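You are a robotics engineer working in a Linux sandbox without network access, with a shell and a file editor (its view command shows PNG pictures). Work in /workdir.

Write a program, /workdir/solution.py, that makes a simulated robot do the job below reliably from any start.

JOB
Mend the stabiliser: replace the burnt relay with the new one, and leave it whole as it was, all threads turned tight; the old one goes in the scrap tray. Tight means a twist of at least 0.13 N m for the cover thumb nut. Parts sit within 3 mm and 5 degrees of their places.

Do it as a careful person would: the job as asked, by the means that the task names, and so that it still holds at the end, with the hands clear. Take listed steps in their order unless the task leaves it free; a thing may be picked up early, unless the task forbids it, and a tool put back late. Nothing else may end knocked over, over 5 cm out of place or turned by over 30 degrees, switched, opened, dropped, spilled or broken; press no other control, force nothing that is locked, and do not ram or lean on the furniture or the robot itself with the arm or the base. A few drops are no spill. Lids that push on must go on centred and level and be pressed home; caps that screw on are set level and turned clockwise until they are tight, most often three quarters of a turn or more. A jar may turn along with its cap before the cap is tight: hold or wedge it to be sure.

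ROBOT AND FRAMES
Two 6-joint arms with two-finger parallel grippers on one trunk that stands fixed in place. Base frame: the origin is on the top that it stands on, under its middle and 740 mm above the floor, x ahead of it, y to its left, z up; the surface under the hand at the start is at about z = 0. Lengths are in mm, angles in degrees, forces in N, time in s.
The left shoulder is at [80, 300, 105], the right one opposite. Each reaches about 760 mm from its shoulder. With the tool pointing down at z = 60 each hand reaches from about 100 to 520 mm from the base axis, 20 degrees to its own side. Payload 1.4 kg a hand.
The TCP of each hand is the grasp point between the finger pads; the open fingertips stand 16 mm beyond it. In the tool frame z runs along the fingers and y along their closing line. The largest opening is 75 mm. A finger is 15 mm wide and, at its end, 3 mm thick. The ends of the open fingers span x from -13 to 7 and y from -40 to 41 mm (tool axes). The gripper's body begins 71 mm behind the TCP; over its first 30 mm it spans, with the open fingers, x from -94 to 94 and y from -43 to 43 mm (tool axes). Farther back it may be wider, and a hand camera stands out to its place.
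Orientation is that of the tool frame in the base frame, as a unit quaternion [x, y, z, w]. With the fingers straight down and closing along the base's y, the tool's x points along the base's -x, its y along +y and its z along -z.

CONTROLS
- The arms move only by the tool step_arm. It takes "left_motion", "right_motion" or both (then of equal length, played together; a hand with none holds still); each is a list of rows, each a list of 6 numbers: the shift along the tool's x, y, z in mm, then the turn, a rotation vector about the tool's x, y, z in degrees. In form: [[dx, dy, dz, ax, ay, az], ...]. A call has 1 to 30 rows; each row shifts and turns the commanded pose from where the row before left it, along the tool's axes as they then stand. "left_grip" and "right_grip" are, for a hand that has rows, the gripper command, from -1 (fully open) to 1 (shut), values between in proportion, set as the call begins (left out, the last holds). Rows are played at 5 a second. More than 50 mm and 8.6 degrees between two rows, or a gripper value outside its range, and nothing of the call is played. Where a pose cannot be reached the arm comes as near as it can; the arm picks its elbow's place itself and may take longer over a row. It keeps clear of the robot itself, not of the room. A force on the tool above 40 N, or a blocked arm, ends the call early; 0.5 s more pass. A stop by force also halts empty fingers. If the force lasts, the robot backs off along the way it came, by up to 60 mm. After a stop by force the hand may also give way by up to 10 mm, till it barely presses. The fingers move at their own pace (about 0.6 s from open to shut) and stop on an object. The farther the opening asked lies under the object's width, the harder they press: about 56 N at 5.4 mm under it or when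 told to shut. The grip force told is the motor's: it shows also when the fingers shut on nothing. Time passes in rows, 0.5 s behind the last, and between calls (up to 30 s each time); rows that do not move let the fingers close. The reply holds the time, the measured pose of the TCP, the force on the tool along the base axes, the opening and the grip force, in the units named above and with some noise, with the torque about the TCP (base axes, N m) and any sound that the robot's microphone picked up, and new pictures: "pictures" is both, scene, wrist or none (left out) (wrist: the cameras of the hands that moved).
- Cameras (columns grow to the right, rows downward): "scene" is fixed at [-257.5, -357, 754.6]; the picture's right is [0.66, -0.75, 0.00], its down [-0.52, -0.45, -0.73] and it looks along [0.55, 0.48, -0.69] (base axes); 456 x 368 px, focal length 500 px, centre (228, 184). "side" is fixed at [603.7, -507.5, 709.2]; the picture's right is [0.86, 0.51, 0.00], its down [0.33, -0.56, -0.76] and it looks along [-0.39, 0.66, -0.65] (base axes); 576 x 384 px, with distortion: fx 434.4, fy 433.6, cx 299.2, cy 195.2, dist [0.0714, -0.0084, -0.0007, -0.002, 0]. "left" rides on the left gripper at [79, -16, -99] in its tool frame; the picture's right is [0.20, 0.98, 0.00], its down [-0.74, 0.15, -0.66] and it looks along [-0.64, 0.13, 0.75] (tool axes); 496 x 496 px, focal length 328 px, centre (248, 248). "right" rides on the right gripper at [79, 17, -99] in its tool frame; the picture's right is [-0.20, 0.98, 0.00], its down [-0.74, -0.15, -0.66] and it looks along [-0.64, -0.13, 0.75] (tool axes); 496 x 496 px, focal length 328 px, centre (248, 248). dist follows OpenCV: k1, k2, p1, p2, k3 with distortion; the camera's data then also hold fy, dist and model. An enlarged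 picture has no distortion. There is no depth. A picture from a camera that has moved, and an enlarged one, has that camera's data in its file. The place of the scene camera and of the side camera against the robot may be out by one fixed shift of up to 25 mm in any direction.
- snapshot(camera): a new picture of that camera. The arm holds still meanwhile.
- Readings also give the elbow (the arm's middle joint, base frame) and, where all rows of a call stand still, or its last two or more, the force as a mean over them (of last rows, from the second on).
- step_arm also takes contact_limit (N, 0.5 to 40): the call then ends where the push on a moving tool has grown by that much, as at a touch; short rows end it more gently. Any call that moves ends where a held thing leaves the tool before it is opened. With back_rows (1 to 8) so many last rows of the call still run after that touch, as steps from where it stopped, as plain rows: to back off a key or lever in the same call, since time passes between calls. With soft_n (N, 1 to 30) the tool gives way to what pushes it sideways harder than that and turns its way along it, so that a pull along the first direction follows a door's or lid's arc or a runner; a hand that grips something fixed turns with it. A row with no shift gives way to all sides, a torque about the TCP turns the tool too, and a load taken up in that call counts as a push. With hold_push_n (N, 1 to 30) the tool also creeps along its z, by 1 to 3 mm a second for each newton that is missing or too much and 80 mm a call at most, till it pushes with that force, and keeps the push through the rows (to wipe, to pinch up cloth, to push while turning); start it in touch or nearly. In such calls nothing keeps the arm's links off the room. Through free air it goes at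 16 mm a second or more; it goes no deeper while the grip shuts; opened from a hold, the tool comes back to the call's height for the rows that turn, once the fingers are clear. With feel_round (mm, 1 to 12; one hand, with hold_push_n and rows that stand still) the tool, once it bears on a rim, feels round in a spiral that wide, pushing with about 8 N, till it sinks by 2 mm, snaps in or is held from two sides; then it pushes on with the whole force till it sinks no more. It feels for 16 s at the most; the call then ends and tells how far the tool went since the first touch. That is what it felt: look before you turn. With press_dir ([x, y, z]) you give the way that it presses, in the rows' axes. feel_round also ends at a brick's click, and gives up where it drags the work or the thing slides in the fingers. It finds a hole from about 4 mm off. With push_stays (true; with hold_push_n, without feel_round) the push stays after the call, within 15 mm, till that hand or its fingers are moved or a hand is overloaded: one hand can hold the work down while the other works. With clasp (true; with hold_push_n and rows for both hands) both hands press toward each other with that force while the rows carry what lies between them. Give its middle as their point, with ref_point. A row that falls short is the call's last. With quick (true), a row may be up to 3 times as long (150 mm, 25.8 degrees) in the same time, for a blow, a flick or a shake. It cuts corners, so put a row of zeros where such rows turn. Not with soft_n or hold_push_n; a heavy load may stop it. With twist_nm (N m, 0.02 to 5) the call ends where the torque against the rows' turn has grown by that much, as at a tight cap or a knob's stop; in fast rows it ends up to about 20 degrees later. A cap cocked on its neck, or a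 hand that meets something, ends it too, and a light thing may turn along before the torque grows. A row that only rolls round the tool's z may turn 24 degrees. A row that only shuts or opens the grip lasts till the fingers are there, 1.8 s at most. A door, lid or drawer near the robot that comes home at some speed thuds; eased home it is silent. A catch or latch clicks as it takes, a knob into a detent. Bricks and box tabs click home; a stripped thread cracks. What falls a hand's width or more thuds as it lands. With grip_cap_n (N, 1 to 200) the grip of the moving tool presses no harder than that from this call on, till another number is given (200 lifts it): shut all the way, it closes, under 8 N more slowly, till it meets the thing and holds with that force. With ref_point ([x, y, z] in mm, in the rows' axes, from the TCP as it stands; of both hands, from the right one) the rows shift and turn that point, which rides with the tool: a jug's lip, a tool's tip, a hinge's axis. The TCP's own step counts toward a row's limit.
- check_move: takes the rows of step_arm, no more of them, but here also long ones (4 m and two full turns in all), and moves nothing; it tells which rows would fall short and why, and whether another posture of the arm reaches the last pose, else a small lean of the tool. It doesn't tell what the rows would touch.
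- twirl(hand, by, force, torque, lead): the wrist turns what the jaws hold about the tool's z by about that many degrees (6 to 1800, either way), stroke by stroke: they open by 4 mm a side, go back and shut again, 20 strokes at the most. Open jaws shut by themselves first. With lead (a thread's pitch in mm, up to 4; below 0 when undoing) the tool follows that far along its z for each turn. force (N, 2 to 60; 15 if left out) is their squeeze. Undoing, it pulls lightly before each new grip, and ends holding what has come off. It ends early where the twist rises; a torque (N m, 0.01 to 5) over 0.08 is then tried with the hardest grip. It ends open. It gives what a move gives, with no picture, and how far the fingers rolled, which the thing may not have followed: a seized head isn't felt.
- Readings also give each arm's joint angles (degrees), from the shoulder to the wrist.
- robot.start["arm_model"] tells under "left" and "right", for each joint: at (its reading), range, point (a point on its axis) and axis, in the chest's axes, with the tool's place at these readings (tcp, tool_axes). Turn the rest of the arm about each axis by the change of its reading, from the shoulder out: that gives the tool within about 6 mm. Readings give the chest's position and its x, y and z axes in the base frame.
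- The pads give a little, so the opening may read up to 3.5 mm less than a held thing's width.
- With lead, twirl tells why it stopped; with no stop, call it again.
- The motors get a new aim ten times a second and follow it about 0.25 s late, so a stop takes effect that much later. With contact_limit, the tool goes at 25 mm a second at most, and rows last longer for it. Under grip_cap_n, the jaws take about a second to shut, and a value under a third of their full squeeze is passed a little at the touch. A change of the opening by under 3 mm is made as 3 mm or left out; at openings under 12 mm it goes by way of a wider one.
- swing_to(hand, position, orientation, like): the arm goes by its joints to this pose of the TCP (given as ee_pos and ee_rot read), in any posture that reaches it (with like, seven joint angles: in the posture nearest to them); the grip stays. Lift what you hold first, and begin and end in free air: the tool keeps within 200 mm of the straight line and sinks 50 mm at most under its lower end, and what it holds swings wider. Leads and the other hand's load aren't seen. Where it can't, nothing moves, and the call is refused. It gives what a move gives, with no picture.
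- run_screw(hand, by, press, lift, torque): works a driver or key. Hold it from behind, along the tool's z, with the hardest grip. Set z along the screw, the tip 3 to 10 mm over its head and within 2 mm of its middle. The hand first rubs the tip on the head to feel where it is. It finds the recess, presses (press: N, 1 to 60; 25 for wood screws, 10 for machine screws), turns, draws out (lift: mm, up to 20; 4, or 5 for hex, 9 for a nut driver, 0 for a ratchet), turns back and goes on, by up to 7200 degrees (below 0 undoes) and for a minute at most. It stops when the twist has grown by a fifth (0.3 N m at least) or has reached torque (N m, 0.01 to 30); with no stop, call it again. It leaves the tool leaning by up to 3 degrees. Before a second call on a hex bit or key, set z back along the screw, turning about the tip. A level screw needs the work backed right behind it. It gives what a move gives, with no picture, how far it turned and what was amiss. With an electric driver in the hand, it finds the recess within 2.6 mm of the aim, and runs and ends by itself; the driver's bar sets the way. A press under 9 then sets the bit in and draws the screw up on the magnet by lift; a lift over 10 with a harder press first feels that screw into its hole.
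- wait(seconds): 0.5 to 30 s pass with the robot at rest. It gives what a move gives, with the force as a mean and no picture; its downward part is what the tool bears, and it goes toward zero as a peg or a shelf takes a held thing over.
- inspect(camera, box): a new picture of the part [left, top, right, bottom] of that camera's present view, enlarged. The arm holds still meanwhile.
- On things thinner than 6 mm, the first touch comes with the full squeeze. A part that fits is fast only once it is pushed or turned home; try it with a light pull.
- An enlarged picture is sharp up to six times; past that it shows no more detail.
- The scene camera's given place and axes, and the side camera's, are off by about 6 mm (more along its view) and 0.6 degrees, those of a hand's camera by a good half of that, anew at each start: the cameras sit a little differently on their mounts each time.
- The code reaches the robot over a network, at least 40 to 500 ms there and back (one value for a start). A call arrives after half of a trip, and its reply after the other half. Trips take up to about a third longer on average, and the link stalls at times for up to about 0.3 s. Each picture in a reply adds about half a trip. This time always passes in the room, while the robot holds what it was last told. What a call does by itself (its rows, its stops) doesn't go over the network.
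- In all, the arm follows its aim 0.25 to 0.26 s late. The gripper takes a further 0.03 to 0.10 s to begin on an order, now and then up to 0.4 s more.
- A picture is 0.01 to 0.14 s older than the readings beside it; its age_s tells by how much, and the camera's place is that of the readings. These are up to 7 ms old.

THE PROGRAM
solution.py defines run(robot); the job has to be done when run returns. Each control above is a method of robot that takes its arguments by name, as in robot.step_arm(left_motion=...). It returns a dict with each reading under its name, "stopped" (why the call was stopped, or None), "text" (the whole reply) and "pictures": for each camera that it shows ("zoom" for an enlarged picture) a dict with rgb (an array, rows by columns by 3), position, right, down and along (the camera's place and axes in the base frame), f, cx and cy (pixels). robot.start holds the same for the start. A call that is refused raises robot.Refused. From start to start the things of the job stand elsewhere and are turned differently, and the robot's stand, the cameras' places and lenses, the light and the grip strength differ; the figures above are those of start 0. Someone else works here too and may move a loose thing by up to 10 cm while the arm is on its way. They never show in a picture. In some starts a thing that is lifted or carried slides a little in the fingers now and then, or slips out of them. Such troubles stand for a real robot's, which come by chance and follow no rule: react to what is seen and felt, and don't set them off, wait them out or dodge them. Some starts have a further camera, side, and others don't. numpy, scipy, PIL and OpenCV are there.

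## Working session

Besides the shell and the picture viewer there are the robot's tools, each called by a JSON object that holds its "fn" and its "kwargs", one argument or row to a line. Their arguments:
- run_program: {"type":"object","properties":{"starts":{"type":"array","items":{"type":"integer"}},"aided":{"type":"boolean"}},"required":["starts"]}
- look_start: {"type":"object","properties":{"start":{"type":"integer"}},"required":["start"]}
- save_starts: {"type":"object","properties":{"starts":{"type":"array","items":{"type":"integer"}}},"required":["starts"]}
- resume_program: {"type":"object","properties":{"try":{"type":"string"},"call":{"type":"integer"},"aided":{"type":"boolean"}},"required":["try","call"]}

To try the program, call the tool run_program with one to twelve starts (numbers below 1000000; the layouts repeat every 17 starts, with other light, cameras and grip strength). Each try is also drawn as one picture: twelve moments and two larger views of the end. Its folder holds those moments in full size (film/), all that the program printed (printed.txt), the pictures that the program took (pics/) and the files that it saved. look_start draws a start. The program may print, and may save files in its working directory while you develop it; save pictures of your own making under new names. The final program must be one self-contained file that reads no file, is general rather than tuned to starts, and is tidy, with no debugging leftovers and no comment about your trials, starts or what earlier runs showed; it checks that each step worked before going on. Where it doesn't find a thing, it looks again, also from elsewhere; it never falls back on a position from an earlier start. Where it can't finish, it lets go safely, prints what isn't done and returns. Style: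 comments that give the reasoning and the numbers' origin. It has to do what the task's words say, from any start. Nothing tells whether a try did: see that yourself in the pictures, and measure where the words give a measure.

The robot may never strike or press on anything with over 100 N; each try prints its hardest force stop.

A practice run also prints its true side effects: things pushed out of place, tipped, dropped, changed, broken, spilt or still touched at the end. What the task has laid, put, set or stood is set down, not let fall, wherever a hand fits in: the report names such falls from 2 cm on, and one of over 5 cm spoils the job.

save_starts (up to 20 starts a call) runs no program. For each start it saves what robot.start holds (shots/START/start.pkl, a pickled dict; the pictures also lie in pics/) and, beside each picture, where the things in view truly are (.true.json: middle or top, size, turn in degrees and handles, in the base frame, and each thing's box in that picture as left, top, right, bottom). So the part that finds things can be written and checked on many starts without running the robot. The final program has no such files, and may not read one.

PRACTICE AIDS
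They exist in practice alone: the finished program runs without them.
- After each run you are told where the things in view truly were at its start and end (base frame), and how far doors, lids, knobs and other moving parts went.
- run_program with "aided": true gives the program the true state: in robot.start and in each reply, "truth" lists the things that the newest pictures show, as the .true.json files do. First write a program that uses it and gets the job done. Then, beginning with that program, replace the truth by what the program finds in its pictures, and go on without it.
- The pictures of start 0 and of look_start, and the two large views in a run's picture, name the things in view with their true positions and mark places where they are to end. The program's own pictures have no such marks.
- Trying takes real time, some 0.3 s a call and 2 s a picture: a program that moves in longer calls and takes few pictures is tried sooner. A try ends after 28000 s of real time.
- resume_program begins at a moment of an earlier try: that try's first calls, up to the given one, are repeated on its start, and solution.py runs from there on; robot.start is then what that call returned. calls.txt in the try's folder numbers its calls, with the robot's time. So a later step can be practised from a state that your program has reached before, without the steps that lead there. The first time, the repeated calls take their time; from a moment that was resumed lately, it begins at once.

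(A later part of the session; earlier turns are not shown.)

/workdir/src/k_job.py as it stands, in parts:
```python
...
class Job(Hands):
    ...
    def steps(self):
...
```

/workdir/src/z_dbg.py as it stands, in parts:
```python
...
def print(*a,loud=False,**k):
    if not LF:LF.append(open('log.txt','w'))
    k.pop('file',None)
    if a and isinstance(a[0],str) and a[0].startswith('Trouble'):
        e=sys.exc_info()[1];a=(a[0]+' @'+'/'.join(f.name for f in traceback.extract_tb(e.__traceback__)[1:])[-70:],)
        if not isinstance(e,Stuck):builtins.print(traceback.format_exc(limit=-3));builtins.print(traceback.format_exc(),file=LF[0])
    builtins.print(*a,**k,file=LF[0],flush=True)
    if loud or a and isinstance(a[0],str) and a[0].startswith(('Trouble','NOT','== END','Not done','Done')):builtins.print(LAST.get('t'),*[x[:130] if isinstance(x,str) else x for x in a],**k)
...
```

```bash
cd /workdir && cat src/a_geom.py src/e_room.py src/c_shapes.py
```

```text
import cv2
import numpy as np
from scipy import ndimage
from scipy.optimize import least_squares
from scipy.spatial.transform import Rotation

# ---------------------------------------------------------------- geometry
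# Poses are 4 x 4 matrices, lengths are in mm and angles in degrees. Most of these helpers also
# take whole arrays, so that thousands of poses can be weighed at once.

EX, EY, EZ = np.eye(3)
norm, inv = np.linalg.norm, np.linalg.inv


def unit(v):
    v = np.asarray(v, float)
    return v / (norm(v, axis=-1, keepdims=True) + 1e-12)


def vector(x=0.0, y=0.0, z=0.0):
    return np.stack(np.broadcast_arrays(x, y, z), -1).astype(float)


def grid(*axes):
    """Every combination of the values, as one flat array for each axis."""
    return [a.ravel().astype(float) for a in np.meshgrid(*axes, indexing="ij")]


def turn(v):
    v = np.radians(np.asarray(v, float))
    return Rotation.from_rotvec(v.reshape(-1, 3)).as_matrix().reshape(v.shape + (3,))


def rotvec(R):
    R = np.asarray(R)[..., :3, :3]
    return np.degrees(Rotation.from_matrix(R.reshape(-1, 3, 3)).as_rotvec()).reshape(R.shape[:-1])


def pose(p=(0, 0, 0), R=np.eye(3)):
    p, R = np.asarray(p, float), np.asarray(R)[..., :3, :3]
    T = np.zeros(np.broadcast_shapes(p.shape[:-1], R.shape[:-2]) + (4, 4))
    T[..., :3, :3], T[..., :3, 3], T[..., 3, 3] = R, p, 1
    return T


def place(T):
    return T[..., :3, 3]


def shift(x=0.0, y=0.0, z=0.0):
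    return pose(vector(x, y, z))


def spin(x=0.0, y=0.0, z=0.0):
    return pose(R=turn(vector(x, y, z)))


def screw(d):
    """The pose with the shift d[:3] and the rotation vector d[3:]."""
    d = np.asarray(d, float)
    return pose(d[..., :3], turn(d[..., 3:]))


def unscrew(T):
    return np.concatenate([place(T), rotvec(T)], -1)


def carry(T, X):
    X = np.asarray(X, float)
    return X @ np.swapaxes(T[..., :3, :3], -1, -2) + (T[..., None, :3, 3] if X.ndim > 1 else place(T))


def heading(v):
    return np.degrees(np.arctan2(v[..., 1], v[..., 0]))


def bearing(angle):
    return vector(np.cos(np.radians(angle)), np.sin(np.radians(angle)))


def wrap(angle, period=360.0):
    return (angle + period / 2) % period - period / 2


def between(a, b):
    return np.degrees(np.arccos(np.clip((unit(a) * unit(b)).sum(-1), -1, 1)))


def corners(low, high, bevel=0.0):
    """The corners of a box; with bevel, those of a box whose edges are cut back by that much."""
    middle, half = np.add(high, low) / 2, np.subtract(high, low) / 2
    signs = vector(*grid(*[(-1, 1)] * 3))
    return np.vstack([middle + signs * (half - bevel * (1 - axis)) for axis in np.eye(3)[:3 if bevel else 1]])


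# --------------------------------------------------------------- obstacles

class Stuck(Exception):
    """A step that can't be finished; the text tells what went wrong."""


class Lost(Stuck):
    """A thing isn't where it was thought to be."""

    def __init__(self, name, why):
        super().__init__(f"the {name} {why}")
        self.name = name


def beads(a, b, first, last, n):
    """n balls (x, y, z, radius) from a to b, their radius going from first to last."""
    return np.linspace([*a, first], [*b, last], n)


def balls_of(boxes, wanted):
    """Balls of about that radius which together fill the boxes."""
    out = []
    for low, high in boxes:
        extent = np.subtract(high, low)
        radius = min(wanted, extent.min() / 2)
        axes = [np.linspace(a + radius, b - radius, int(np.ceil((b - a - 2 * radius) / (1.5 * wanted))) + 1)
                for a, b in zip(low, high)]
        centres = vector(*grid(*axes))
        out.append(np.c_[centres, np.full(len(centres), 1.25 * radius)])
    return np.vstack(out)


def carry_balls(T, balls):
    centres = carry(T, balls[:, :3])
    return np.concatenate([centres, np.broadcast_to(balls[:, 3:], centres.shape[:-1] + (1,))], -1)


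def ball_gap(a, b):
    """The least gap between two sets of balls."""
    A, B = a[..., :3], b[..., :3]
    square = (A ** 2).sum(-1)[..., None] + (B ** 2).sum(-1)[..., None, :] - 2 * A @ np.swapaxes(B, -1, -2)
    return (np.sqrt(np.maximum(square, 0)) - a[..., 3:] - b[..., None, :, 3]).min((-1, -2))


class Room:
    """What stands on the table, by name: each thing is a pose and some boxes in its own axes.
    While small things may lie anywhere, the table counts as being as high as they are."""

    def __init__(self):
        self.things, self.arms, self.table = {}, [], 0.0

    def __getitem__(self, name):
        return self.things[name][0]

    def __contains__(self, name):
        return name in self.things

    def put(self, name, T, boxes=None):
        self.things[name] = (T, np.array(BOXES[name] if boxes is None else boxes, float))

    def take(self, name):
        self.things.pop(name, None)

    def gap(self, balls, skip=()):
        """The least gap between the balls and any thing; below 0 where they meet."""
        gap = np.full(balls.shape[:-1], np.inf) if "table" in skip else balls[..., 2] - self.table
        for name, (T, boxes) in self.things.items():
            if name not in skip:
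                X = carry(inv(T), balls[..., :3])
                for low, high in boxes:
                    x, y, z = (np.maximum(low[k] - X[..., k], X[..., k] - high[k]) for k in range(3))
                    outside = np.sqrt(np.maximum(x, 0) ** 2 + np.maximum(y, 0) ** 2 + np.maximum(z, 0) ** 2)
                    gap = np.minimum(gap, outside + np.minimum(np.maximum(np.maximum(x, y), z), 0))
        return (gap - balls[..., 3]).min(-1)

    def top(self, points):
        """The points, which lie on the table, raised to the top of whatever stands there."""
        tops = points.copy()
        for name, (T, boxes) in self.things.items():
            if name in BOXES and T[2, 2] > 0.99:
                X = carry(inv(T), points)[..., :2]
                for low, high in boxes:
                    within = ((X > low[:2]) & (X < high[:2])).all(-1)
                    tops[within, 2] = np.maximum(tops[within, 2], T[2, 3] + high[2])
        return tops

    def in_sight(self, points, eye, skip=(), looker=None):
        """Which of the points show from eye past the things and the arms. What the looker's own
        hand hides is marked in its pictures."""
        clear = np.ones(len(points), bool)
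        for name, (T, boxes) in self.things.items():
            if name not in skip:
                clear &= ~blocked(carry(inv(T), points), carry(inv(T), eye), boxes)
        for arm in self.arms:
            *links, hand, load = arm.bulk_now()
            balls = np.vstack([*links, load] + [hand] * (arm is not looker))
            along = unit(points - eye) @ (balls[:, :3] - eye).T
            met = ((balls[:, :3] - eye) ** 2).sum(1) - along ** 2 < balls[:, 3] ** 2
            clear &= ~(met & (along > 0) & (along < norm(points - eye, axis=1)[:, None])).any(1)
        return clear

# ------------------------------------------------------------------ shapes
# Sizes were measured by fitting these outlines to many pictures. The stabiliser's frame lies on
# the table under its middle; x points from its front panel to its back, y along its length.

COVER_BOX = ((-60.9, -93, 45.6), (60.9, 93, 122))
HANDLE_BOX = ((-6.8, -40.5, 140), (6.8, 40.5, 152))
STUDS = (vector(-36, 72), vector(36, -72))
COVER_TOP, HOLE_RADIUS, STUD_TOP, NUT_HEIGHT, NUT_RADIUS = 122.0, 4.3, 133.0, 12.9, 11.2
NUT_BOXES = (((-NUT_RADIUS, -NUT_RADIUS, 0), (NUT_RADIUS, NUT_RADIUS, NUT_HEIGHT)),)
# A thumb nut is a knurled rim on a narrower collar.
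NUT_RIM, NUT_COLLAR = drum(0, NUT_RADIUS, 4.3, NUT_HEIGHT), drum(0, 7.4, 0, 4.3)
CHASSIS_BOX = ((-64, -96, 6), (64, 96, 46))
CORE_BOX = ((-6.6, -6.7, 46), (22.6, 58.5, 103.4))
COIL_BOX = ((-24, 8, 54), (40, 44, 94))
SOCKET, SOCKET_RADIUS, SOCKET_TOP = vector(-12, -46), 17.0, 62.0
# A relay's frame lies in the underside of its square flange; z leads away from the pins, and the
# key faces -x. Pressed home, it is turned like the stabiliser.
SEAT = pose(SOCKET + 66 * EZ)
RELAY_MIDDLE, RELAY_TOP, PIN_TIP = 15.3, 48.6, -17.9
RELAY_BOXES = (((-17.5, -17.5, 0), (17.5, 17.5, RELAY_TOP)), ((-10, -10, PIN_TIP), (10, 10, 0)))
# On a relay's top a white mark points to the key; the new one also has a white label there.
KEY_MARK, LABEL = ((-16, -2.05), (-8.9, 2.05)), ((-5.5, -14), (11.55, 14))
MARKS = {"burnt relay": [KEY_MARK], "new relay": [KEY_MARK, LABEL]}
# The holder has a round hole for the pins, so a relay stands in it on its boss, turned any way.
HOLDER_BOX, STAND = ((-30, -30, 0), (30, 30, 20)), shift(z=24)
# The leaflet leans back by 30 degrees on a prop. Its frame lies in the middle of its foot, with y
# up the printed face and z out of it.
LEAFLET, LEAFLET_LEAN = (422.0, 303.0), spin(z=-90) @ spin(x=60)


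def cover_shape(eye, nuts=()):
    """The cover, with these of its two nuts screwed down on it."""
    rows = [block(eye, *COVER_BOX, BLUE, 1, 0.4, step=5)]
    for i, stud in enumerate(STUDS):
        rows.append(ring(stud + (COVER_TOP + NUT_HEIGHT) * EZ, NUT_RADIUS, YELLOW) if i in nuts else
                    ring(stud + COVER_TOP * EZ, HOLE_RADIUS, DARK, 1, 12))
    handle = outline(eye, corners(*HANDLE_BOX, 2), np.negative(BLUE), 0.5, 5)
    return np.vstack([unhidden(np.vstack(rows), eye, HANDLE_BOX), handle])


def chassis_shape(eye):
    socket = drum(SOCKET, SOCKET_RADIUS, 46, SOCKET_TOP)
    studs = [rod(eye, s, 3.9, 48, 118, YELLOW) for s in STUDS] + [rod(eye, s, 2.7, 124, 131, LIGHT, 1, 2) for s in STUDS]
    rows = np.vstack([outline(eye, corners(*CHASSIS_BOX, 2), ANY), outline(eye, socket, DARK, 1, 1.5), *studs])
    core = outline(eye, corners(*CORE_BOX, 1), DARK, 0.7)
    return unhidden(np.vstack([unhidden(rows, eye, CORE_BOX), core]), eye, COIL_BOX)


def relay_shape(eye, new=True):
    """The new relay has a clear amber case with a red coil in it, the burnt one a dark case.
    Flange, boss and spigot are all black, so their edges show only against other things."""
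    flange_box, case_box = ((-17.4, -17.4, 0), (17.4, 17.4, 4.4)), ((-17.5, -17.5, 4.4), RELAY_BOXES[0][1])
    plug_boxes = ((-14.5, -8, -4), (14.5, 8, 0)), ((-8, -14.5, -4), (8, 14.5, 0)), RELAY_BOXES[1]
    case = outline(eye, corners(*RELAY_BOXES[0], 2), YELLOW if new else DARK, 1, 2)
    flange = outline(eye, corners(*flange_box, 0.6), DARK, 1, 2)
    boss = outline(eye, drum(0, 14.7, -4, 0), DARK, 1, 2)
    spigot = outline(eye, drum(0, 3.7, PIN_TIP, -4), DARK, 1, 1.2)
    rows = [unhidden(case[case[:, 2] > 6], eye, flange_box), unhidden(flange[flange[:, 2] >= 2], eye, case_box),
            apart(unhidden(flange[flange[:, 2] < 2], eye, case_box), eye, *plug_boxes),
            apart(np.vstack([boss[boss[:, 2] < -0.3], spigot[spigot[:, 2] < -15]]), eye, flange_box, case_box)]
    # The coil shows from the sides, except the key's.
    sight = unit(eye - 21 * EZ)
    if new and sight[0] > -0.6 and sight[2] < 0.7:
        rows.append(unhidden(rod(eye, 4 * EX, 8.8, 10, 32, RED, 0.5, 2), eye, flange_box))
    if unit(eye - RELAY_TOP * EZ)[2] > 0.2:
        rows += [frame(*mark, RELAY_TOP + 0.4, WHITE, 2.0) for mark in MARKS["new relay" if new else "burnt relay"]]
    return np.vstack(rows)


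def burnt_shape(eye):
    return relay_shape(eye, False)


def holder_shape(eye):
    return np.vstack([outline(eye, corners(*HOLDER_BOX), RED, 1, 3), ring(20 * EZ, 11, DARK)])


def tray_shape(eye):
    return outline(eye, np.vstack([drum(vector(41 * x, 51 * y), 9, 0, 25) for x in (-1, 1) for y in (-1, 1)]), RED)


def nut_shape(eye):
    """A thumb nut, with the origin in the middle of its collar's end. Both sides weigh about the
    same, so that neither is preferred for having more edges."""
    rim, collar = outline(eye, NUT_RIM, YELLOW, 1, 1.5), outline(eye, NUT_COLLAR, ANY, 1, 1.5)
    up = unit(eye - NUT_HEIGHT / 2 * EZ)[2]
    if up > 0.2:
        return np.vstack([rim, ring(NUT_HEIGHT * EZ, 3.25, DARK, 2, 16)])
    if up > -0.2:
        return np.vstack([rim[rim[:, 2] > 4.5], collar[collar[:, 2] < 4]])
    return np.vstack([unhidden(rim, eye, ((-6, -6, 0), (6, 6, 4))), rod(eye, 0 * EZ, 7.4, 0, 4, ANY, 0.7, 1.3),
                      ring(0 * EZ, 7.4, ANY, 0.7), ring(0 * EZ, 3.7, DARK, 1, 16)])


def leaflet_shape(eye):
    return frame((-LEAFLET[0] / 2, 0), (LEAFLET[0] / 2, LEAFLET[1]), 0, LIGHT, 8)


NUTS = ("first nut", "second nut")
SHAPES = {"chassis": chassis_shape, "cover": cover_shape, "first nut": nut_shape, "second nut": nut_shape,
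          "new relay": relay_shape, "burnt relay": burnt_shape, "holder": holder_shape, "tray": tray_shape}
# What the hands have to keep clear of.
BOXES = {
    "chassis": [((-67, -96, 0), (64, 96, 46)), CORE_BOX, COIL_BOX, (SOCKET + [-16, -16, 46], SOCKET + [16, 16, 62])]
    + [(stud + [-3.5, -3.5, 46], stud + [3.5, 3.5, STUD_TOP]) for stud in STUDS]
    + [(post + [-4, -4, 46], post + [4, 4, 73]) for post in vector(*grid((-54, 54), (-86, 86)))],
    "cover": [COVER_BOX, ((-7, -41, 122), (7, 41, 152))],
    "first nut": NUT_BOXES,
    "second nut": NUT_BOXES,
    "new relay": RELAY_BOXES,
    "burnt relay": RELAY_BOXES,
    "holder": [HOLDER_BOX],
    "tray": [((-50, -60, 0), (50, 60, 4)), ((-50, -60, 0), (-46, 60, 25)), ((46, -60, 0), (50, 60, 25)),
             ((-50, -60, 0), (50, -56, 25)), ((-50, 56, 0), (50, 60, 25))],
}
# Colours against the grey table: the logarithms of red over green, of blue over green and of the
# brightness, as their usual values and how far they scatter.
TINTS = {
    "chassis": ((0.05, -0.2, 0.6), (0.1, 0.12, 0.3)),
    "cover": ((-0.42, 0.27, -0.3), (0.17, 0.15, 0.5)),
    "first nut": ((0.24, -1.0, -0.3), (0.15, 0.35, 0.5)),
    "second nut": ((0.24, -1.0, -0.3), (0.15, 0.35, 0.5)),
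    "new relay": ((0.55, -0.55, -1.0), (0.33, 0.25, 0.5)),
    "burnt relay": ((0.2, -0.12, -1.0), (0.13, 0.12, 0.4)),
    "holder": ((0.6, 0.22, 0.25), (0.22, 0.13, 0.5)),
    "tray": ((1.4, -0.18, -0.5), (0.35, 0.15, 0.5)),
}


def middle(name, T):
    return carry(T, np.mean(BOXES[name][0], 0))


def size(name):
    """The radius of a ball around the thing's middle that holds it."""
    points = np.reshape(BOXES[name], (-1, 3))
    return norm(points - np.mean(BOXES[name][0], 0), axis=1).max()


def lowest(name, T):
    """The height of the thing's lowest point."""
    points = [NUT_RIM, NUT_COLLAR] if name in NUTS else [corners(*box) for box in BOXES[name]]
    return carry(T, np.vstack(points))[..., 2].min(-1)


def stances(name):
    """The poses that a thing may rest in on a level top, with its middle over the origin."""
    if "relay" in name:
        lying = spin(z=np.arange(0, 360, 30)) @ shift(z=17.5) @ spin(x=-90) @ shift(z=-RELAY_MIDDLE)
        return np.concatenate([lying, spin(z=[0, 30, 60]) @ shift(z=RELAY_TOP) @ spin(x=180)])
    if name in NUTS:
        on_rim = spin(z=np.arange(0, 360, 30)) @ shift(z=NUT_RADIUS) @ spin(y=90) @ shift(z=-NUT_HEIGHT / 2)
        return np.concatenate([[np.eye(4), shift(z=NUT_HEIGHT) @ spin(y=180)], on_rim])
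    alike = {"chassis": 360, "cover": 180, "tray": 180, "holder": 90}[name]
    return spin(z=np.arange(-alike // 2, alike // 2, 22.5)) @ shift(z=-BOXES[name][0][0][2])


def layings(name):
    """Ways to lay a thing down, as poses in the axes of its first stance; how far it sinks from
    each when let go; and the number of the way that it then lies in."""
    if name in NUTS:
        # A nut drops on either end from a lean of 30 degrees, and on its rim from one of 20.
        wide, narrow = np.array([0, 15, -15, 30, -30]), np.array([90, 100, 110])
        leans = np.r_[wide, narrow, -narrow, 180 + wide]
        T, ends = spin(y=leans) @ shift(z=-NUT_HEIGHT / 2), np.repeat([0, 5, 8, 11], [5, 3, 3, 5])
        return shift(z=-lowest(name, T)) @ T, abs(leans - leans[ends]) / 3, ends
    if "relay" not in name:
        return np.eye(4)[None], np.zeros(1), np.zeros(1, int)
    # A relay may lie on any face. Held from one end, it can't be laid flat; it is leant on the
    # other end, 33 mm from its middle, and sinks on its side.
    lean, face = grid((0, 15, -15, 30, -30, 45, -45, 60), range(0, 360, 90))
    end = np.where(lean < 0, 33, -33)
    T = shift(y=end) @ spin(x=lean - 90) @ spin(z=face) @ shift(z=-RELAY_MIDDLE - end)
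    T = shift(z=-lowest(name, T)) @ T
    return inv(stances(name)[0]) @ T, abs(carry(T, RELAY_MIDDLE * EZ)[:, 2] - 17.5), np.zeros(len(T), int)


# The fingers' outlines as the left hand's camera sees them (the right hand is its mirror image):
# which finger, whether the edge is its back, and the two ends as x, way out from the pad, z.
FINGER_EDGES = (
    (-1, True, (5.48, 2.75, 15.85), (5.47, 7.16, -8.82)),
    (-1, True, (5.77, 6.35, -8.81), (5.7, 24.55, -52.14)),
    (-1, False, (-4.68, -0.91, 15.08), (-57.56, 2.64, -39.87)),
    (1, True, (5.86, 3.3, 12.45), (5.84, 8.75, -17.3)),
    (1, True, (6.08, 9.79, -17.29), (5.66, 22.49, -46.64)),
    (1, False, (-5.57, -0.48, 15.27), (-51.94, 2.43, -35.44)),
    (1, False, (7.16, 0.16, 15.61), (-4.59, 0.13, 15.84)),
)
# Hulls that hide things from the camera: a finger (as above) and the rail that carries both.
FINGER_HULLS = (
    ((7.3, -1, 17.5), (-6, -1, 17.5), (7.3, 3.5, 17.5), (-6, 3.5, 17.5), (7.3, 9, -13), (7.3, -1, -13), (-31, 0, -13)),
    ((7.3, 8, -11), (7.3, -1, -11), (-29, 0, -11), (7.3, 28, -55), (7.3, 0, -55), (-73, 2, -55), (-73, 28, -55)),
)
RAIL_BOX = ((-90, -60, -74), (14, 60, -70))
# Balls (x, y, z, radius) that fill a finger, and the rest of the hand with its camera.
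FINGER_BALLS = ((5, 1.5, 14, 2.5), (-3, 1.5, 14, 2.5), (4, 3, 0, 4), (-14, 3, 0, 4.5), (2, 5, -15, 7), (-24, 5, -15, 8),
                (-1, 8, -32, 11), (-20, 8, -32, 11), (-38, 8, -32, 12), (-6, 12, -54, 17), (-33, 12, -54, 17),
                (-58, 12, -54, 17), (-80, 12, -59, 17))
HAND_BALLS = np.array([(x, y, -86, 24) for x in (-8, -44, -80) for y in (-40, 0, 40)]
                      + [(-44, 0, -125, 42), (84, -16, -106, 25), (50, -14, -116, 15), (15, -10, -126, 15)], float)


def finger_points(points, finger, opening, mirror):
    points = np.array(points, float)
    points[:, 1] = mirror * finger * (points[:, 1] + opening / 2)
    return points


def finger_shape(opening, mirror):
    rows = []
    for finger, back, a, b in FINGER_EDGES:
        a, b = finger_points([a, b], finger, opening, mirror)
        inward = mirror * finger * (-EY if back else EY)
        rows.append(line(a + 0.1 * (b - a), b - 0.1 * (b - a), inward, DARK, 1, 1.5 if b[2] > -20 else 3))
    return np.vstack(rows)
```

```bash
cd /workdir && ls runs | tail -30 && grep -h "lift" runs/045_start86*/steps.txt | head -40 | cut -c1-170
```

```text
042_start104
042_start105
042_start80
042_start81
042_start82
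042_start83
042_start84
042_start85
042_start87
042_start88
042_start92
042_start94
043_start84
044_start84
045_start100
045_start101
045_start86
045_start89
045_start90
045_start91
045_start93
045_start95
045_start96
045_start97
045_start98
045_start99
046_start99
047_start99
048_start90
049_start101
149 245.4 undo/lift/move l n1 p[166.5, 120.6, 174.3] f[-1.3, 0.7, -3.2] o19.5 q[ 48 -17   0 108  86  91  92] | left joints allow a turn about the tool's z of: [230.0, -20
150 246.3 undo/lift/move l n1 p[166.9, 119.0, 181.5] f[0.9, -0.3, -2.5] o19.5 q[ 48 -17   0 106  87  91  92] | left joints allow a turn about the tool's z of: [230.0, -20
164 263.3 undo/put_aside/leave/set_down/lift/move l n4 p[292.1, 248.3, 51.1] f[-0.7, 1.0, -1.2] o38.5 q[  4  -6   0 127  57  93  82] | left joints allow a turn about the 
218 368.6 undo/lift/move r n1 p[238.1, -14.4, 170.6] f[-0.6, -1.1, -2.2] o19.5 q[  65   12    0   81   87   89 -103] | right joints allow a turn about the tool's z of: [2
219 369.4 undo/lift/move r n1 p[238.0, -14.4, 172.6] f[1.4, 1.7, -1.9] o19.5 q[  65   12    0   81   87   89 -103] | right joints allow a turn about the tool's z of: [30.
238 394.6 undo/put_aside/leave/set_down/lift/move r n4 p[445.8, -399.0, 40.9] f[2.8, 0.1, -1.3] o38.4 q[ -9  32   0  83  68  87 -91] | right joints allow a turn about the
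253 414.0 take_cover_off/fetch/lift/move l n1 p[203.4, 45.7, 156.9] f[-0.9, 0.0, -6.7] o13.8 q[ 57 -14   0 113  52  75 -31] | left joints allow a turn about the tool's z 
254 415.1 take_cover_off/fetch/lift/move l n2 p[203.0, 45.9, 171.8] f[-1.2, 1.4, -7.5] o13.8 q[ 57 -14   0 109  56  75 -31] | left joints allow a turn about the tool's z 
255 416.1 take_cover_off/fetch/lift/move l n2 p[201.8, 48.0, 182.1] f[-1.4, 2.4, -6.6] o13.8 q[ 57 -14   0 106  59  75 -31] | left joints allow a turn about the tool's z 
256 417.2 take_cover_off/fetch/lift/move l n2 p[202.8, 49.2, 193.0] f[-4.0, 1.2, -8.9] o13.8 q[ 56 -13   0 103  61  75 -31] | left joints allow a turn about the tool's z 
257 418.4 take_cover_off/fetch/lift/move l n3 p[206.1, 48.7, 217.4] f[-1.8, 1.5, -7.2] o13.8 q[ 56 -12   0  97  66  75 -32] | left joints allow a turn about the tool's z 
258 419.6 take_cover_off/fetch/lift/move l n3 p[205.1, 48.9, 246.4] f[-0.7, 1.6, -6.9] o13.8 q[ 56 -10   0  88  72  75 -32] | left joints allow a turn about the tool's z 
259 421.1 take_cover_off/fetch/lift/move l n4 p[206.2, 48.7, 282.9] f[0.0, 2.8, -8.1] o13.8 q[ 56  -6   0  75  81  75 -32] | left joints allow a turn about the tool's z o
273 440.8 take_cover_off/put_aside/leave/set_down/lift/move l n4 p[503.1, 454.5, 155.5] f[-3.3, -0.6, -2.6] o37.8 q[-20  22   0  76  48  83 -20] | left joints allow a tur
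325 520.8 pull/lift/move l n3 p[213.9, 90.7, 139.8] f[-2.1, 0.0, -3.2] o0.0 q[ 22 -12   0 126  51  45  31] | left joints allow a turn about the tool's z of: [160.0, -90.0
351 557.7 scrap/set_down/lift/move r n5 p[184.5, -170.7, 74.6] f[0.5, -0.1, -3.4] o50.3 q[ 73 -24   0 138  65 133  86] | right joints allow a turn about the tool's z of: 
385 603.8 plug/fetch/lift/move r n1 p[-2.7, 112.0, 28.8] f[0.9, -7.3, -2.6] o34.3 q[97 35  0 79 59 96 46] | right joints allow a turn about the tool's z of: [70.0, -30.0]
386 604.8 plug/fetch/lift/move r n2 p[-2.8, 114.2, 40.6] f[-0.2, -3.0, -2.4] o34.3 q[97 35  0 77 62 96 46] | right joints allow a turn about the tool's z of: [70.0, -20.0
387 605.9 plug/fetch/lift/move r n2 p[-2.6, 114.3, 47.4] f[0.2, -2.2, -2.9] o34.3 q[97 35  0 75 63 96 46] | right joints allow a turn about the tool's z of: [70.0, -20.0]
388 606.9 plug/fetch/lift/move r n2 p[-1.4, 113.6, 66.7] f[-0.9, 3.5, -2.9] o34.3 q[96 34  0 73 66 96 46] | right joints allow a turn about the tool's z of: [70.0, -20.0]
407 635.3 plug/fetch/leave/set_down/lift/move r n4 p[293.3, -281.4, 48.8] f[-0.8, -0.4, -2.8] o50.3 q[  0  -3   0 124  62  99  89] | right joints allow a turn about the t
424 652.5 plug/fetch/lift/move r n1 p[296.1, -283.9, 22.1] f[-2.3, 0.6, -2.1] o34.3 q[ -7   0   0 129  53  89  81] | right joints allow a turn about the tool's z of: [30.
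425 653.6 plug/fetch/lift/move r n2 p[298.5, -284.4, 38.0] f[0.6, 0.8, -3.0] o34.3 q[ -7  -2   0 127  56  89  81] | right joints allow a turn about the tool's z of: [30.0
426 654.4 plug/fetch/lift/move r n1 p[301.8, -284.4, 46.4] f[-0.6, 0.1, -3.3] o34.3 q[ -7  -2   0 125  58  89  81] | right joints allow a turn about the tool's z of: [30.
427 655.5 plug/fetch/lift/move r n2 p[302.2, -285.0, 61.1] f[-1.2, 0.3, -3.2] o34.3 q[ -8  -3   0 122  62  89  81] | right joints allow a turn about the tool's z of: [30.
441 669.7 plug/fetch/leave/set_down/lift/move r n4 p[298.4, -285.1, 51.6] f[-1.0, 0.6, -3.3] o50.3 q[ -8  -2   0 124  60  89  81] | right joints allow a turn about the to
465 700.2 plug/fetch/lift/move l n1 p[293.7, -290.0, 52.1] f[1.3, -1.7, -0.6] o34.6 q[ 65  51   0  62  15  73 -18] | left joints allow a turn about the tool's z of: [100.
466 701.2 plug/fetch/lift/move l n2 p[293.5, -286.0, 55.4] f[2.3, -4.2, -0.7] o34.6 q[ 65  51   0  61  18  73 -18] | left joints allow a turn about the tool's z of: [100.
467 702.4 plug/fetch/lift/move l n3 p[294.1, -287.2, 66.8] f[0.8, -2.9, -2.2] o34.6 q[ 65  50   0  59  20  73 -18] | left joints allow a turn about the tool's z of: [100.
468 703.7 plug/fetch/lift/move l n3 p[296.0, -289.3, 91.9] f[-1.7, 3.4, -4.1] o34.6 q[ 65  49   0  56  23  73 -18] | left joints allow a turn about the tool's z of: [100.
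497 734.5 plug/fetch/leave/stand_up/lift/move l n4 p[181.3, 261.6, 95.9] f[1.3, -0.6, -2.1] o49.6 q[ 11   5   0 118  86  86   6] | left joints allow a turn about the tool
513 751.1 plug/fetch/lift/move l n1 p[169.9, 246.7, 62.2] f[0.2, -0.1, -3.1] o34.3 q[ 51 -23   0 140  68  98 -41] | left joints allow a turn about the tool's z of: [50.0,
514 752.1 plug/fetch/lift/move l n2 p[171.1, 245.1, 75.5] f[0.3, 0.3, -3.1] o34.3 q[ 51 -24   0 137  71  98 -41] | left joints allow a turn about the tool's z of: [50.0, 
515 753.2 plug/fetch/lift/move l n2 p[172.7, 244.9, 85.2] f[-1.2, 0.1, -1.7] o34.3 q[ 51 -24   0 134  74  98 -41] | left joints allow a turn about the tool's z of: [60.0,
516 754.2 plug/fetch/lift/move l n2 p[171.8, 246.2, 99.1] f[0.2, 0.4, -4.1] o34.3 q[ 51 -25   0 132  77  98 -41] | left joints allow a turn about the tool's z of: [70.0, 
566 803.8 plug/lift/move l n4 p[174.8, -3.9, 138.3] f[-0.3, 0.2, -3.2] o50.3 q[  82    6    0   98   74  100 -101] | left joints allow a turn about the tool's z of: [10.0
585 825.1 put_cover_on/fetch/lift/move l n1 p[498.0, 454.3, 107.2] f[-1.5, -1.5, -3.8] o13.8 q[-20  22   0  85  41  83 -19] | left joints allow a turn about the tool's z 
586 826.1 put_cover_on/fetch/lift/move l n2 p[487.6, 450.2, 113.2] f[-4.9, -2.5, -6.9] o13.8 q[-20  22   0  82  46  83 -19] | left joints allow a turn about the tool's z 
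587 827.3 put_cover_on/fetch/lift/move l n3 p[498.2, 454.4, 130.1] f[1.2, 1.1, -3.6] o13.8 q[-20  23   0  79  47  83 -19] | left joints allow a turn about the tool's z of
588 828.4 put_cover_on/fetch/lift/move l n2 p[497.7, 454.8, 141.1] f[-2.3, -1.3, -6.6] o13.8 q[-20  23   0  77  49  83 -19] | left joints allow a turn about the tool's z 
```

```bash
cd /workdir && cat > x/l1.py <<'E'
import glob,re,numpy as np,collections
S=collections.defaultdict(list)
for f in sorted(glob.glob('runs/04[0-9]_*/steps.txt')+glob.glob('runs/03[6-9]_*/steps.txt')):
    prev=None;seq=[]
    def flush():
        if seq:
            o=seq[0][3];kind='cover' if abs(o-13.8)<2 else 'nut' if abs(o-19.7)<2.5 else 'relay' if abs(o-34.3)<2 else None
            if kind:S[kind].append((f.split('/')[1],seq[0][0],seq[0][4],[round(s[1]-z0) for s in seq],[s[2] for s in seq]))
    for l in open(f):
        m=re.match(r'(\d+) ([\d.]+) (\S*) ([lr]) n\d+ p\[(.*?)\] f\[(.*?)\] o([\d.-]+)',l)
        if not m:continue
        z=float(m[5].split(',')[2]);fz=float(m[6].split(',')[2])
        if 'lift/move' in m[3]:
            if not seq:z0=prev
            seq.append((int(m[1]),z,fz,float(m[7]),m[3]))
        else:
            flush();seq=[]
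        prev=z
for k,v in S.items():
    print(k,len(v))
    v.sort(key=lambda r:min(r[4]))
    for r in v[:7]:print('  ',r)
    print(' low rise at stage 2/3')
    v=[r for r in v if len(r[3])>2]
    v.sort(key=lambda r:r[3][2])
    for r in v[:6]:print('  ',r)
E
python3 x/l1.py
```

```text
nut 231
   ('049_start101', 843, 'so/screw_on/fetch/lift/move', [0, 1, 3, 30], [-9.4, -10.6, -26.3, -29.4])
   ('049_start101', 739, 'so/screw_on/fetch/lift/move', [0, 1, 5, 22], [-4.7, -12.1, -21.3, -25.3])
   ('045_start101', 805, 'screw_on/fetch/lift/move', [0, 1, 3, 18], [-6.6, -12.2, -12.5, -16.9])
   ('039_start41', 151, 'undo/lift/move', [9, 19], [-4.9, -4.0])
   ('040_start63', 147, 'undo/lift/move', [9, 17], [-2.4, -4.7])
   ('040_start51', 217, 'undo/lift/move', [9, 20], [-4.5, -4.6])
   ('040_start56', 226, 'undo/lift/move', [6, 15], [-3.6, -4.6])
 low rise at stage 2/3
   ('049_start101', 843, 'so/screw_on/fetch/lift/move', [0, 1, 3, 30], [-9.4, -10.6, -26.3, -29.4])
   ('045_start101', 805, 'screw_on/fetch/lift/move', [0, 1, 3, 18], [-6.6, -12.2, -12.5, -16.9])
   ('049_start101', 739, 'so/screw_on/fetch/lift/move', [0, 1, 5, 22], [-4.7, -12.1, -21.3, -25.3])
   ('045_start99', 569, 'screw_on/fetch/lift/move', [2, 13, 20, 40], [-1.4, -0.1, -1.3, -3.0])
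   ('040_start65', 557, 'screw_on/fetch/lift/move', [1, 16, 20, 38], [-1.5, -1.5, -1.4, -0.6])
   ('042_start104', 623, 'screw_on/fetch/lift/move', [2, 15, 21, 44], [-2.6, -0.5, 0.0, -1.7])
cover 125
   ('039_start50', 278, 'take_cover_off/fetch/lift/move', [0, 15, 26, 34, 58, 92, 126], [-7.0, -7.1, -6.2, -8.0, -3.8, -3.2, -12.6])
   ('039_start43', 259, 'take_cover_off/fetch/lift/move', [0, 14, 27, 35, 62, 91, 126], [-6.5, -8.2, -6.7, -8.4, -7.6, -4.3, -12.5])
   ('042_start80', 246, 'take_cover_off/fetch/lift/move', [0, 15, 23, 39, 59, 92, 127], [-7.2, -8.4, -6.7, -5.3, -7.8, -10.3, -12.2])
   ('045_start101', 254, 'take_cover_off/fetch/lift/move', [0, 18, 24, 35, 61, 91, 127], [-6.8, -7.5, -9.0, -2.8, -9.0, -10.2, -12.0])
   ('042_start92', 250, 'take_cover_off/fetch/lift/move', [1, 14, 25, 37, 60, 89, 128], [-7.7, -8.5, -6.9, -7.3, -5.3, -7.4, -11.9])
   ('045_start91', 259, 'take_cover_off/fetch/lift/move', [2, 12, 25, 37, 59, 90, 125], [-8.9, -8.7, -6.5, -6.5, -5.2, -5.2, -11.6])
   ('045_start99', 266, 'take_cover_off/fetch/lift/move', [0, 16, 26, 36, 61, 90, 127], [-6.8, -7.9, -8.5, -6.4, -8.6, -9.7, -11.6])
 low rise at stage 2/3
   ('041_start79', 557, 'put_cover_on/fetch/lift/move', [1, 4, 9, 34], [-3.8, -4.4, -6.8, -5.7])
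   ('042_start105', 523, 'put_cover_on/fetch/lift/move', [1, 4, 9, 34], [-4.1, -4.5, -6.6, -6.7])
   ('041_start69', 656, 'put_cover_on/fetch/lift/move', [1, 4, 9, 36], [-3.1, -5.0, -5.2, -6.3])
   ('041_start77', 580, 'put_cover_on/fetch/lift/move', [0, 4, 10, 38], [-2.3, -5.3, -6.6, -5.9])
   ('041_start74', 567, 'put_cover_on/fetch/lift/move', [0, 5, 10, 34], [-2.7, -3.9, -4.2, -6.4])
   ('045_start86', 651, 'put_cover_on/fetch/lift/move', [0, 5, 11, 39], [-3.5, -5.5, -7.1, -6.5])
relay 137
   ('042_start83', 423, 'plug/fetch/lift/move', [2, 14, 15, 54], [-3.7, -5.6, -11.3, -3.1])
   ('041_start71', 413, 'plug/fetch/lift/move', [1, 12, 25, 40], [-3.5, -3.1, -5.1, -4.9])
   ('045_start93', 376, 'plug/fetch/lift/move', [0, 12, 25, 40], [-2.4, -1.9, -5.1, -3.6])
   ('045_start99', 440, 'plug/fetch/lift/move', [7, 20, 34, 42], [-2.3, -2.9, -2.9, -5.0])
   ('042_start105', 377, 'plug/fetch/lift/move', [1, 12, 28, 39], [-3.4, -3.9, -4.9, -4.1])
   ('040_start54', 774, 'plug/fetch/lift/move', [1, 16, 26, 40], [-4.8, -3.2, -2.7, -3.0])
   ('042_start88', 379, 'plug/fetch/lift/move', [1, 12, 25, 40], [-2.3, -4.8, -3.7, -2.6])
 low rise at stage 2/3
   ('041_start73', 411, 'recover/retreat/lift/move', [-136, -127, -115, -102, -91], [-2.2, -3.5, -2.2, -2.0, -1.9])
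   ('042_start83', 432, 'recover/retreat/lift/move', [-124, -111, -101, -87, -79], [-2.6, -2.8, -4.1, -2.7, -3.5])
   ('040_start54', 685, 'recover/retreat/lift/move', [-118, -103, -94, -80, -70], [-2.6, -2.4, -4.1, -3.4, -3.5])
   ('042_start83', 423, 'plug/fetch/lift/move', [2, 14, 15, 54], [-3.7, -5.6, -11.3, -3.1])
   ('045_start86', 465, 'plug/fetch/lift/move', [0, 4, 15, 40], [-0.6, -0.7, -2.2, -4.1])
   ('041_start68', 477, 'plug/fetch/lift/move', [0, 16, 17, 34], [-1.6, -1.0, -2.0, -1.4])
```

```bash
cd /workdir && cat src/d_chain.py ed.py sm.sh; grep -n "didn't get\|out of reach" runs/04[0-5]_*/log.txt | cut -c1-200; grep -c "out of reach" runs/04[0-5]_*/steps.txt | grep -v ":0"
```

```text
# -------------------------------------------------------------- kinematics

def tool_pose(p, yaw, tilt=0.0, roll=0.0):
    """Fingers down at p, tipped by tilt towards the heading yaw and rolled about themselves."""
    return pose(p) @ spin(z=yaw) @ spin(y=180 - np.asarray(tilt)) @ spin(z=roll)


class Chain:
    """An arm's geometry: a turret, three joints that pitch, one that swings the hand sideways and
    one that rolls it. The last two axes meet in the wrist, so the joints can be solved directly."""

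    def __init__(self, start, side):
        model = start["arm_model"][side]
        self.joints = [i for i, (low, high) in enumerate(model["range"]) if high > low]
        chest = pose(start["chest position"], np.array(start["chest axes"]).T)
        self.home = np.array(model["at"])[self.joints]
        self.low, self.high = np.array(model["range"])[self.joints].T
        self.points = points = carry(chest, np.array(model["point"])[self.joints])
        self.axes = axes = unit(np.array(model["axis"])[self.joints] @ chest[:3, :3].T)
        self.tool = chest @ pose(model["tcp"], turn(rotvec(np.array(model["tool_axes"]).T)))
        self.base = points[0] * [1, 1, 0]
        self.twists = np.zeros((6, 4, 4))
        self.twists[:, :3, :3] = np.cross(np.eye(3), axes[:, None])
        self.twists[:, :3, 3] = np.cross(points, axes)
        self.wrist = points[5] + axes[5] * ((points[4] - points[5]) @ axes[5])
        self.lengths = norm(np.diff([*points[1:4], self.wrist], axis=0), axis=1)
        self.signs = np.sign([axes[0, 2], 1, 1, 1, axes[4] @ np.cross(self.tool[:3, 2], axes[3]),
                              axes[5] @ self.tool[:3, 2]])
        self.offsets = self.home - self.signs * self.angles(self.tool)[0]

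    def links(self, q):
        """What the joint angles q do to each link, from where it is in the model's own posture."""
        a = np.radians(q - self.home)[..., None, None]
        steps = np.eye(4) + np.sin(a) * self.twists + (1 - np.cos(a)) * (self.twists @ self.twists)
        links = [steps[..., 0, :, :]]
        for j in range(1, 6):
            links.append(links[-1] @ steps[..., j, :, :])
        return links

    def forward(self, q):
        return self.links(q)[5] @ self.tool

    def angles(self, T):
        """The six angles of the posture with the elbow up, and by how many mm the arm is too short."""
        wrist, z = carry(T @ inv(self.tool), self.wrist), T[..., :3, 2]
        yaw = heading(wrist - self.base)
        out, across = bearing(yaw), bearing(yaw + 90)
        swing = np.arcsin(np.clip((z * across).sum(-1), -1, 1))
        pitch = np.arctan2((z * out).sum(-1), z[..., 2]) % (2 * np.pi)
        upper, fore, last = self.lengths
        r = norm((wrist - self.base)[..., :2], axis=-1) - last * np.sin(pitch)
        r = r - norm((self.points[1] - self.base)[:2])
        h = wrist[..., 2] - last * np.cos(pitch) - self.points[1, 2]
        span = np.hypot(r, h)
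        elbow = np.arccos(np.clip((span ** 2 - upper ** 2 - fore ** 2) / (2 * upper * fore), -1, 1))
        shoulder = np.arctan2(r, h) - np.arctan2(fore * np.sin(elbow), upper + fore * np.cos(elbow))
        roll = np.arctan2((T[..., :3, 0] * across).sum(-1), (T[..., :3, 1] * across).sum(-1))
        angles = np.degrees([shoulder, elbow, pitch - shoulder - elbow, swing, roll])
        return np.stack([yaw, *angles], -1), np.maximum(span - upper - fore, 0)

    def backward(self, T):
        angles, short = self.angles(T)
        return self.offsets + self.signs * angles, short

    def slack(self, q):
        """How many degrees the joint nearest to its end stop has left."""
        return np.minimum(q - self.low, self.high - q).min(-1)

def sub(f,a,b):
    f='/workdir/src/'+f;s=open(f).read(); assert s.count(a)==1,(f,s.count(a),a); open(f,'w').write(s.replace(a,b))
def between_(f,a,b,new):
    f='/workdir/src/'+f;s=open(f).read(); i=s.index(a);j=s.index(b,i); open(f,'w').write(s[:i]+new+s[j:])
#!/bin/bash
# sm.sh run start : short log
grep -v '^   \[' runs/$1_start$2/log.txt | grep -v 'stroke\|lower\|bear\|File\|\^\^\|^    \|leaflet\|^  S ' | cut -c1-${3:-170}
runs/040_start63/log.txt:82:Trouble: the left arm didn't get where it was sent. @pull/go
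runs/042_start85/log.txt:109:Trouble: the right arm didn't get where it was sent. @scrap/carry_over/go
runs/045_start101/log.txt:164:Trouble: the left arm didn't get where it was sent. @put_cover_on/insert/carry_over/go
runs/040_start52/steps.txt:4
runs/040_start54/steps.txt:39
runs/040_start58/steps.txt:1
runs/040_start63/steps.txt:7
runs/040_start65/steps.txt:1
runs/040_start67/steps.txt:32
runs/041_start68/steps.txt:31
runs/041_start69/steps.txt:1
runs/041_start70/steps.txt:96
runs/041_start71/steps.txt:33
runs/041_start72/steps.txt:4
runs/041_start74/steps.txt:1
runs/041_start75/steps.txt:1
runs/042_start105/steps.txt:1
runs/042_start82/steps.txt:1
runs/042_start83/steps.txt:16
runs/042_start84/steps.txt:22
runs/042_start85/steps.txt:3
runs/042_start87/steps.txt:7
runs/042_start92/steps.txt:18
runs/042_start94/steps.txt:1
runs/045_start101/steps.txt:1
runs/045_start86/steps.txt:1
runs/045_start91/steps.txt:2
```

```bash
cd /workdir && for r in 040_start63 042_start85 045_start101; do echo == $r; n=$(grep -n "recover" runs/$r/steps.txt | head -1 | cut -d: -f1); sed -n "$((n-5)),$((n))p" runs/$r/steps.txt | sed 's/[lr][a-z]* joints allow a turn[^/]*//' | cut -c1-380; done
```

```text
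== 040_start63
294 478.0 pull/go l n7 p[-140.5, 190.0, 337.8] f[0.0, 1.9, -5.1] o0.0 q[134 -24   0  81  86  81  76] | 
295 480.0 pull/go l n7 p[-61.4, 47.6, 381.1] f[-1.1, -0.8, 1.1] o0.0 q[93 -6  0 60 87 59 40] | 
296 482.1 pull/go l n7 p[39.6, -44.4, 235.7] f[-0.2, 0.1, 3.1] o0.0 q[93  7  0 72 77 96 29] | 
297 483.2 pull/go l n7 p[59.0, -50.5, 212.6] f[-1.4, -1.2, 2.4] o0.0 q[ 93  10   0  74  75 102  28] | left hand out of reach, approached as far as the arm can: row 2 (row 2: the arm would meet the other arm; short by 23.0 mm and 6.0 degrees) / 
298 484.1 pull/go l n12 p[59.0, -50.5, 212.5] f[0.1, 0.1, 2.2] o0.0 q[ 93  10   0  74  75 102  28] | left hand out of reach, approached as far as the arm can: row 1 (row 1: the arm would meet the other arm; short by 22.0 mm and 7.0 degrees) / 
299 485.6 recover/retreat/let_go/rest r n3 p[235.2, -27.6, 97.0] f[1.1, 1.0, 1.1] o50.4 q[ 60  17   0  90  70  88 -29] | 
== 042_start85
324 495.3 pull/park_both/park/go r n6 p[302.3, -185.9, 235.2] f[2.9, 2.5, 2.1] o34.3 q[ 26  -4   0  82  84 101  37] | 
325 496.9 pull/park_both/park/go r n5 p[277.4, -309.1, 236.3] f[1.2, 0.7, 1.8] o34.3 q[ -3 -17   0  92  82  94  16] | 
326 498.5 pull/park_both/park/go r n5 p[243.5, -362.7, 232.8] f[1.3, 1.2, 1.9] o34.3 q[-19 -23   0  98  82  91   3] | 
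327 501.4 scrap/carry_over/go r n11 p[292.4, -266.6, 151.2] f[0.1, -0.9, 0.9] o34.3 q[-13 -10   0 112  72  70  43] | 
328 504.2 scrap/carry_over/go r n11 p[298.2, -192.3, 98.2] f[0.4, -0.4, 0.2] o34.3 q[ -7   2   0 125  63  52  77] | 
331 507.2 recover/retreat/park_both/park/go r n9 p[284.1, -286.0, 162.1] f[1.8, -0.4, -1.8] o34.3 q[-14 -13   0 110  74  74  33] | 
== 045_start101
524 800.8 put_cover_on/insert/carry_over/go l n7 p[395.0, 318.7, 385.9] f[0.0, 1.1, -5.3] o13.8 q[ -9   1   0  50  82  67 -46] | 
525 802.9 put_cover_on/insert/carry_over/go l n7 p[414.0, 180.7, 393.8] f[-2.7, -0.6, -6.4] o13.8 q[ 13  14   0  31  86  68 -41] | 
526 805.3 put_cover_on/insert/carry_over/go l n7 p[364.5, 28.8, 382.0] f[-1.6, 1.7, -5.5] o13.8 q[ 37  22   0  22  87  70 -36] | 
527 807.0 put_cover_on/insert/carry_over/go l n7 p[298.4, -51.7, 383.0] f[-0.4, 1.0, -3.1] o13.8 q[ 51  26   0  18  85  70 -33] | left hand out of reach, approached as far as the arm can: row 5 (row 5: the arm can't take that pose from this posture; short by 17.0 mm and 2.0 degrees) / 
528 809.2 put_cover_on/insert/carry_over/go l n8 p[260.8, -101.1, 277.7] f[2.5, -1.3, -1.2] o13.8 q[ 60  35   0  24  88  75 -26] | 
529 810.6 recover/retreat/rest r n3 p[244.8, -352.9, 226.5] f[-0.4, 0.2, -0.2] o60.2 q[-17 -20   0  96  84  89   2] | 
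```

```bash
cd /workdir && sed -n "329,332p" runs/042_start85/steps.txt | cut -c1-300; grep -n "^329\|^330" runs/042_start85/calls.txt | cut -c1-300; sed -n 100,112p runs/042_start85/log.txt | cut -c1-200; grep -n "^52[2-9]" runs/045_start101/calls.txt | cut -c1-400
```

```text
410 616.1 plug/fetch/pick/lower r n1 p[359.0, 190.9, 32.1] f[-1.8, -3.3, 0.5] o50.2 q[ 63  49   0  62  35 116  40] | right joints allow a turn about the tool's z of: [70.0, -160.0]
411 616.9 plug/fetch/pick/lower r n1 p[358.4, 192.3, 31.7] f[0.0, 0.7, 1.7] o50.2 q[ 64  49   0  62  34 116  40] | right joints allow a turn about the tool's z of: [70.0, -160.0]
413 618.5 plug/fetch/pick/rest r n3 p[358.9, 192.7, 31.9] f[1.1, 3.2, 3.1] o34.3 q[ 64  49   0  63  34 116  40] | right joints allow a turn about the tool's z of: [70.0, -160.0]
414 619.4 plug/fetch/lift/move r n1 p[359.2, 192.5, 32.4] f[-0.2, -1.7, -0.8] o34.3 q[ 64  49   0  63  34 116  40] | right joints allow a turn about the tool's z of: [70.0, -160.0]
329:329 504.3 s inspect
330:330 504.6 s inspect
MOVE tray [58.7 37.5  0. ]
   [210] scrap/carry_over/check_hold burnt relay 0.87 62 [-0.5 -0.5 -0.6 -0.6  0.  -0.1]
   [211] scrap/carry_over/check_hold burnt relay 0.87 62 [-0.5 -0.5 -0.6 -0.6  0.  -0.1]
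   [212] scrap/confirm tray 0.14 64 [  4.  -16.5  -0.3  -0.1  -0.    0.7]
Trouble: the tray doesn't show in its place. @scrap/confirm
   [239] identify scene tray [ 264. -244.    0.] 0.77 37 [ 226.3 -228.9    2. ] 0
  found tray 509.4 [ 226.3 -228.9    2. ] -90 truth ([238.0, -220.0, 13.0], -90.0, 0)
   [266] identify left tray [ 226.3 -228.9    0. ] 0.62 101 [ 236.4 -221.3    2. ] 0
   [267] recover/find_again/study/confirm tray 0.87 102 [-0.9  0.2 -2.7  0.7  0.   0. ]
Trouble: the right arm didn't get where it was sent. @scrap/carry_over/go
   [268] scrap/carry_over/check_hold burnt relay 0.87 62 [ 0.   0.  -0.  -0.1 -0.1 -0.1]
   [269] scrap/carry_over/check_hold burnt relay 0.87 62 [ 0.   0.  -0.  -0.1 -0.1 -0.1]
   [270] scrap/confirm tray 0.95 81 [ 2.9  1.7 -1.4  0.  -0.1  0.2]
522:522 796.7 s step_arm
523:523 798.7 s step_arm
524:524 800.8 s step_arm
525:525 802.9 s step_arm
526:526 805.3 s step_arm
527:527 807.0 s step_arm
528:528 809.2 s step_arm
529:529 810.6 s step_arm
```

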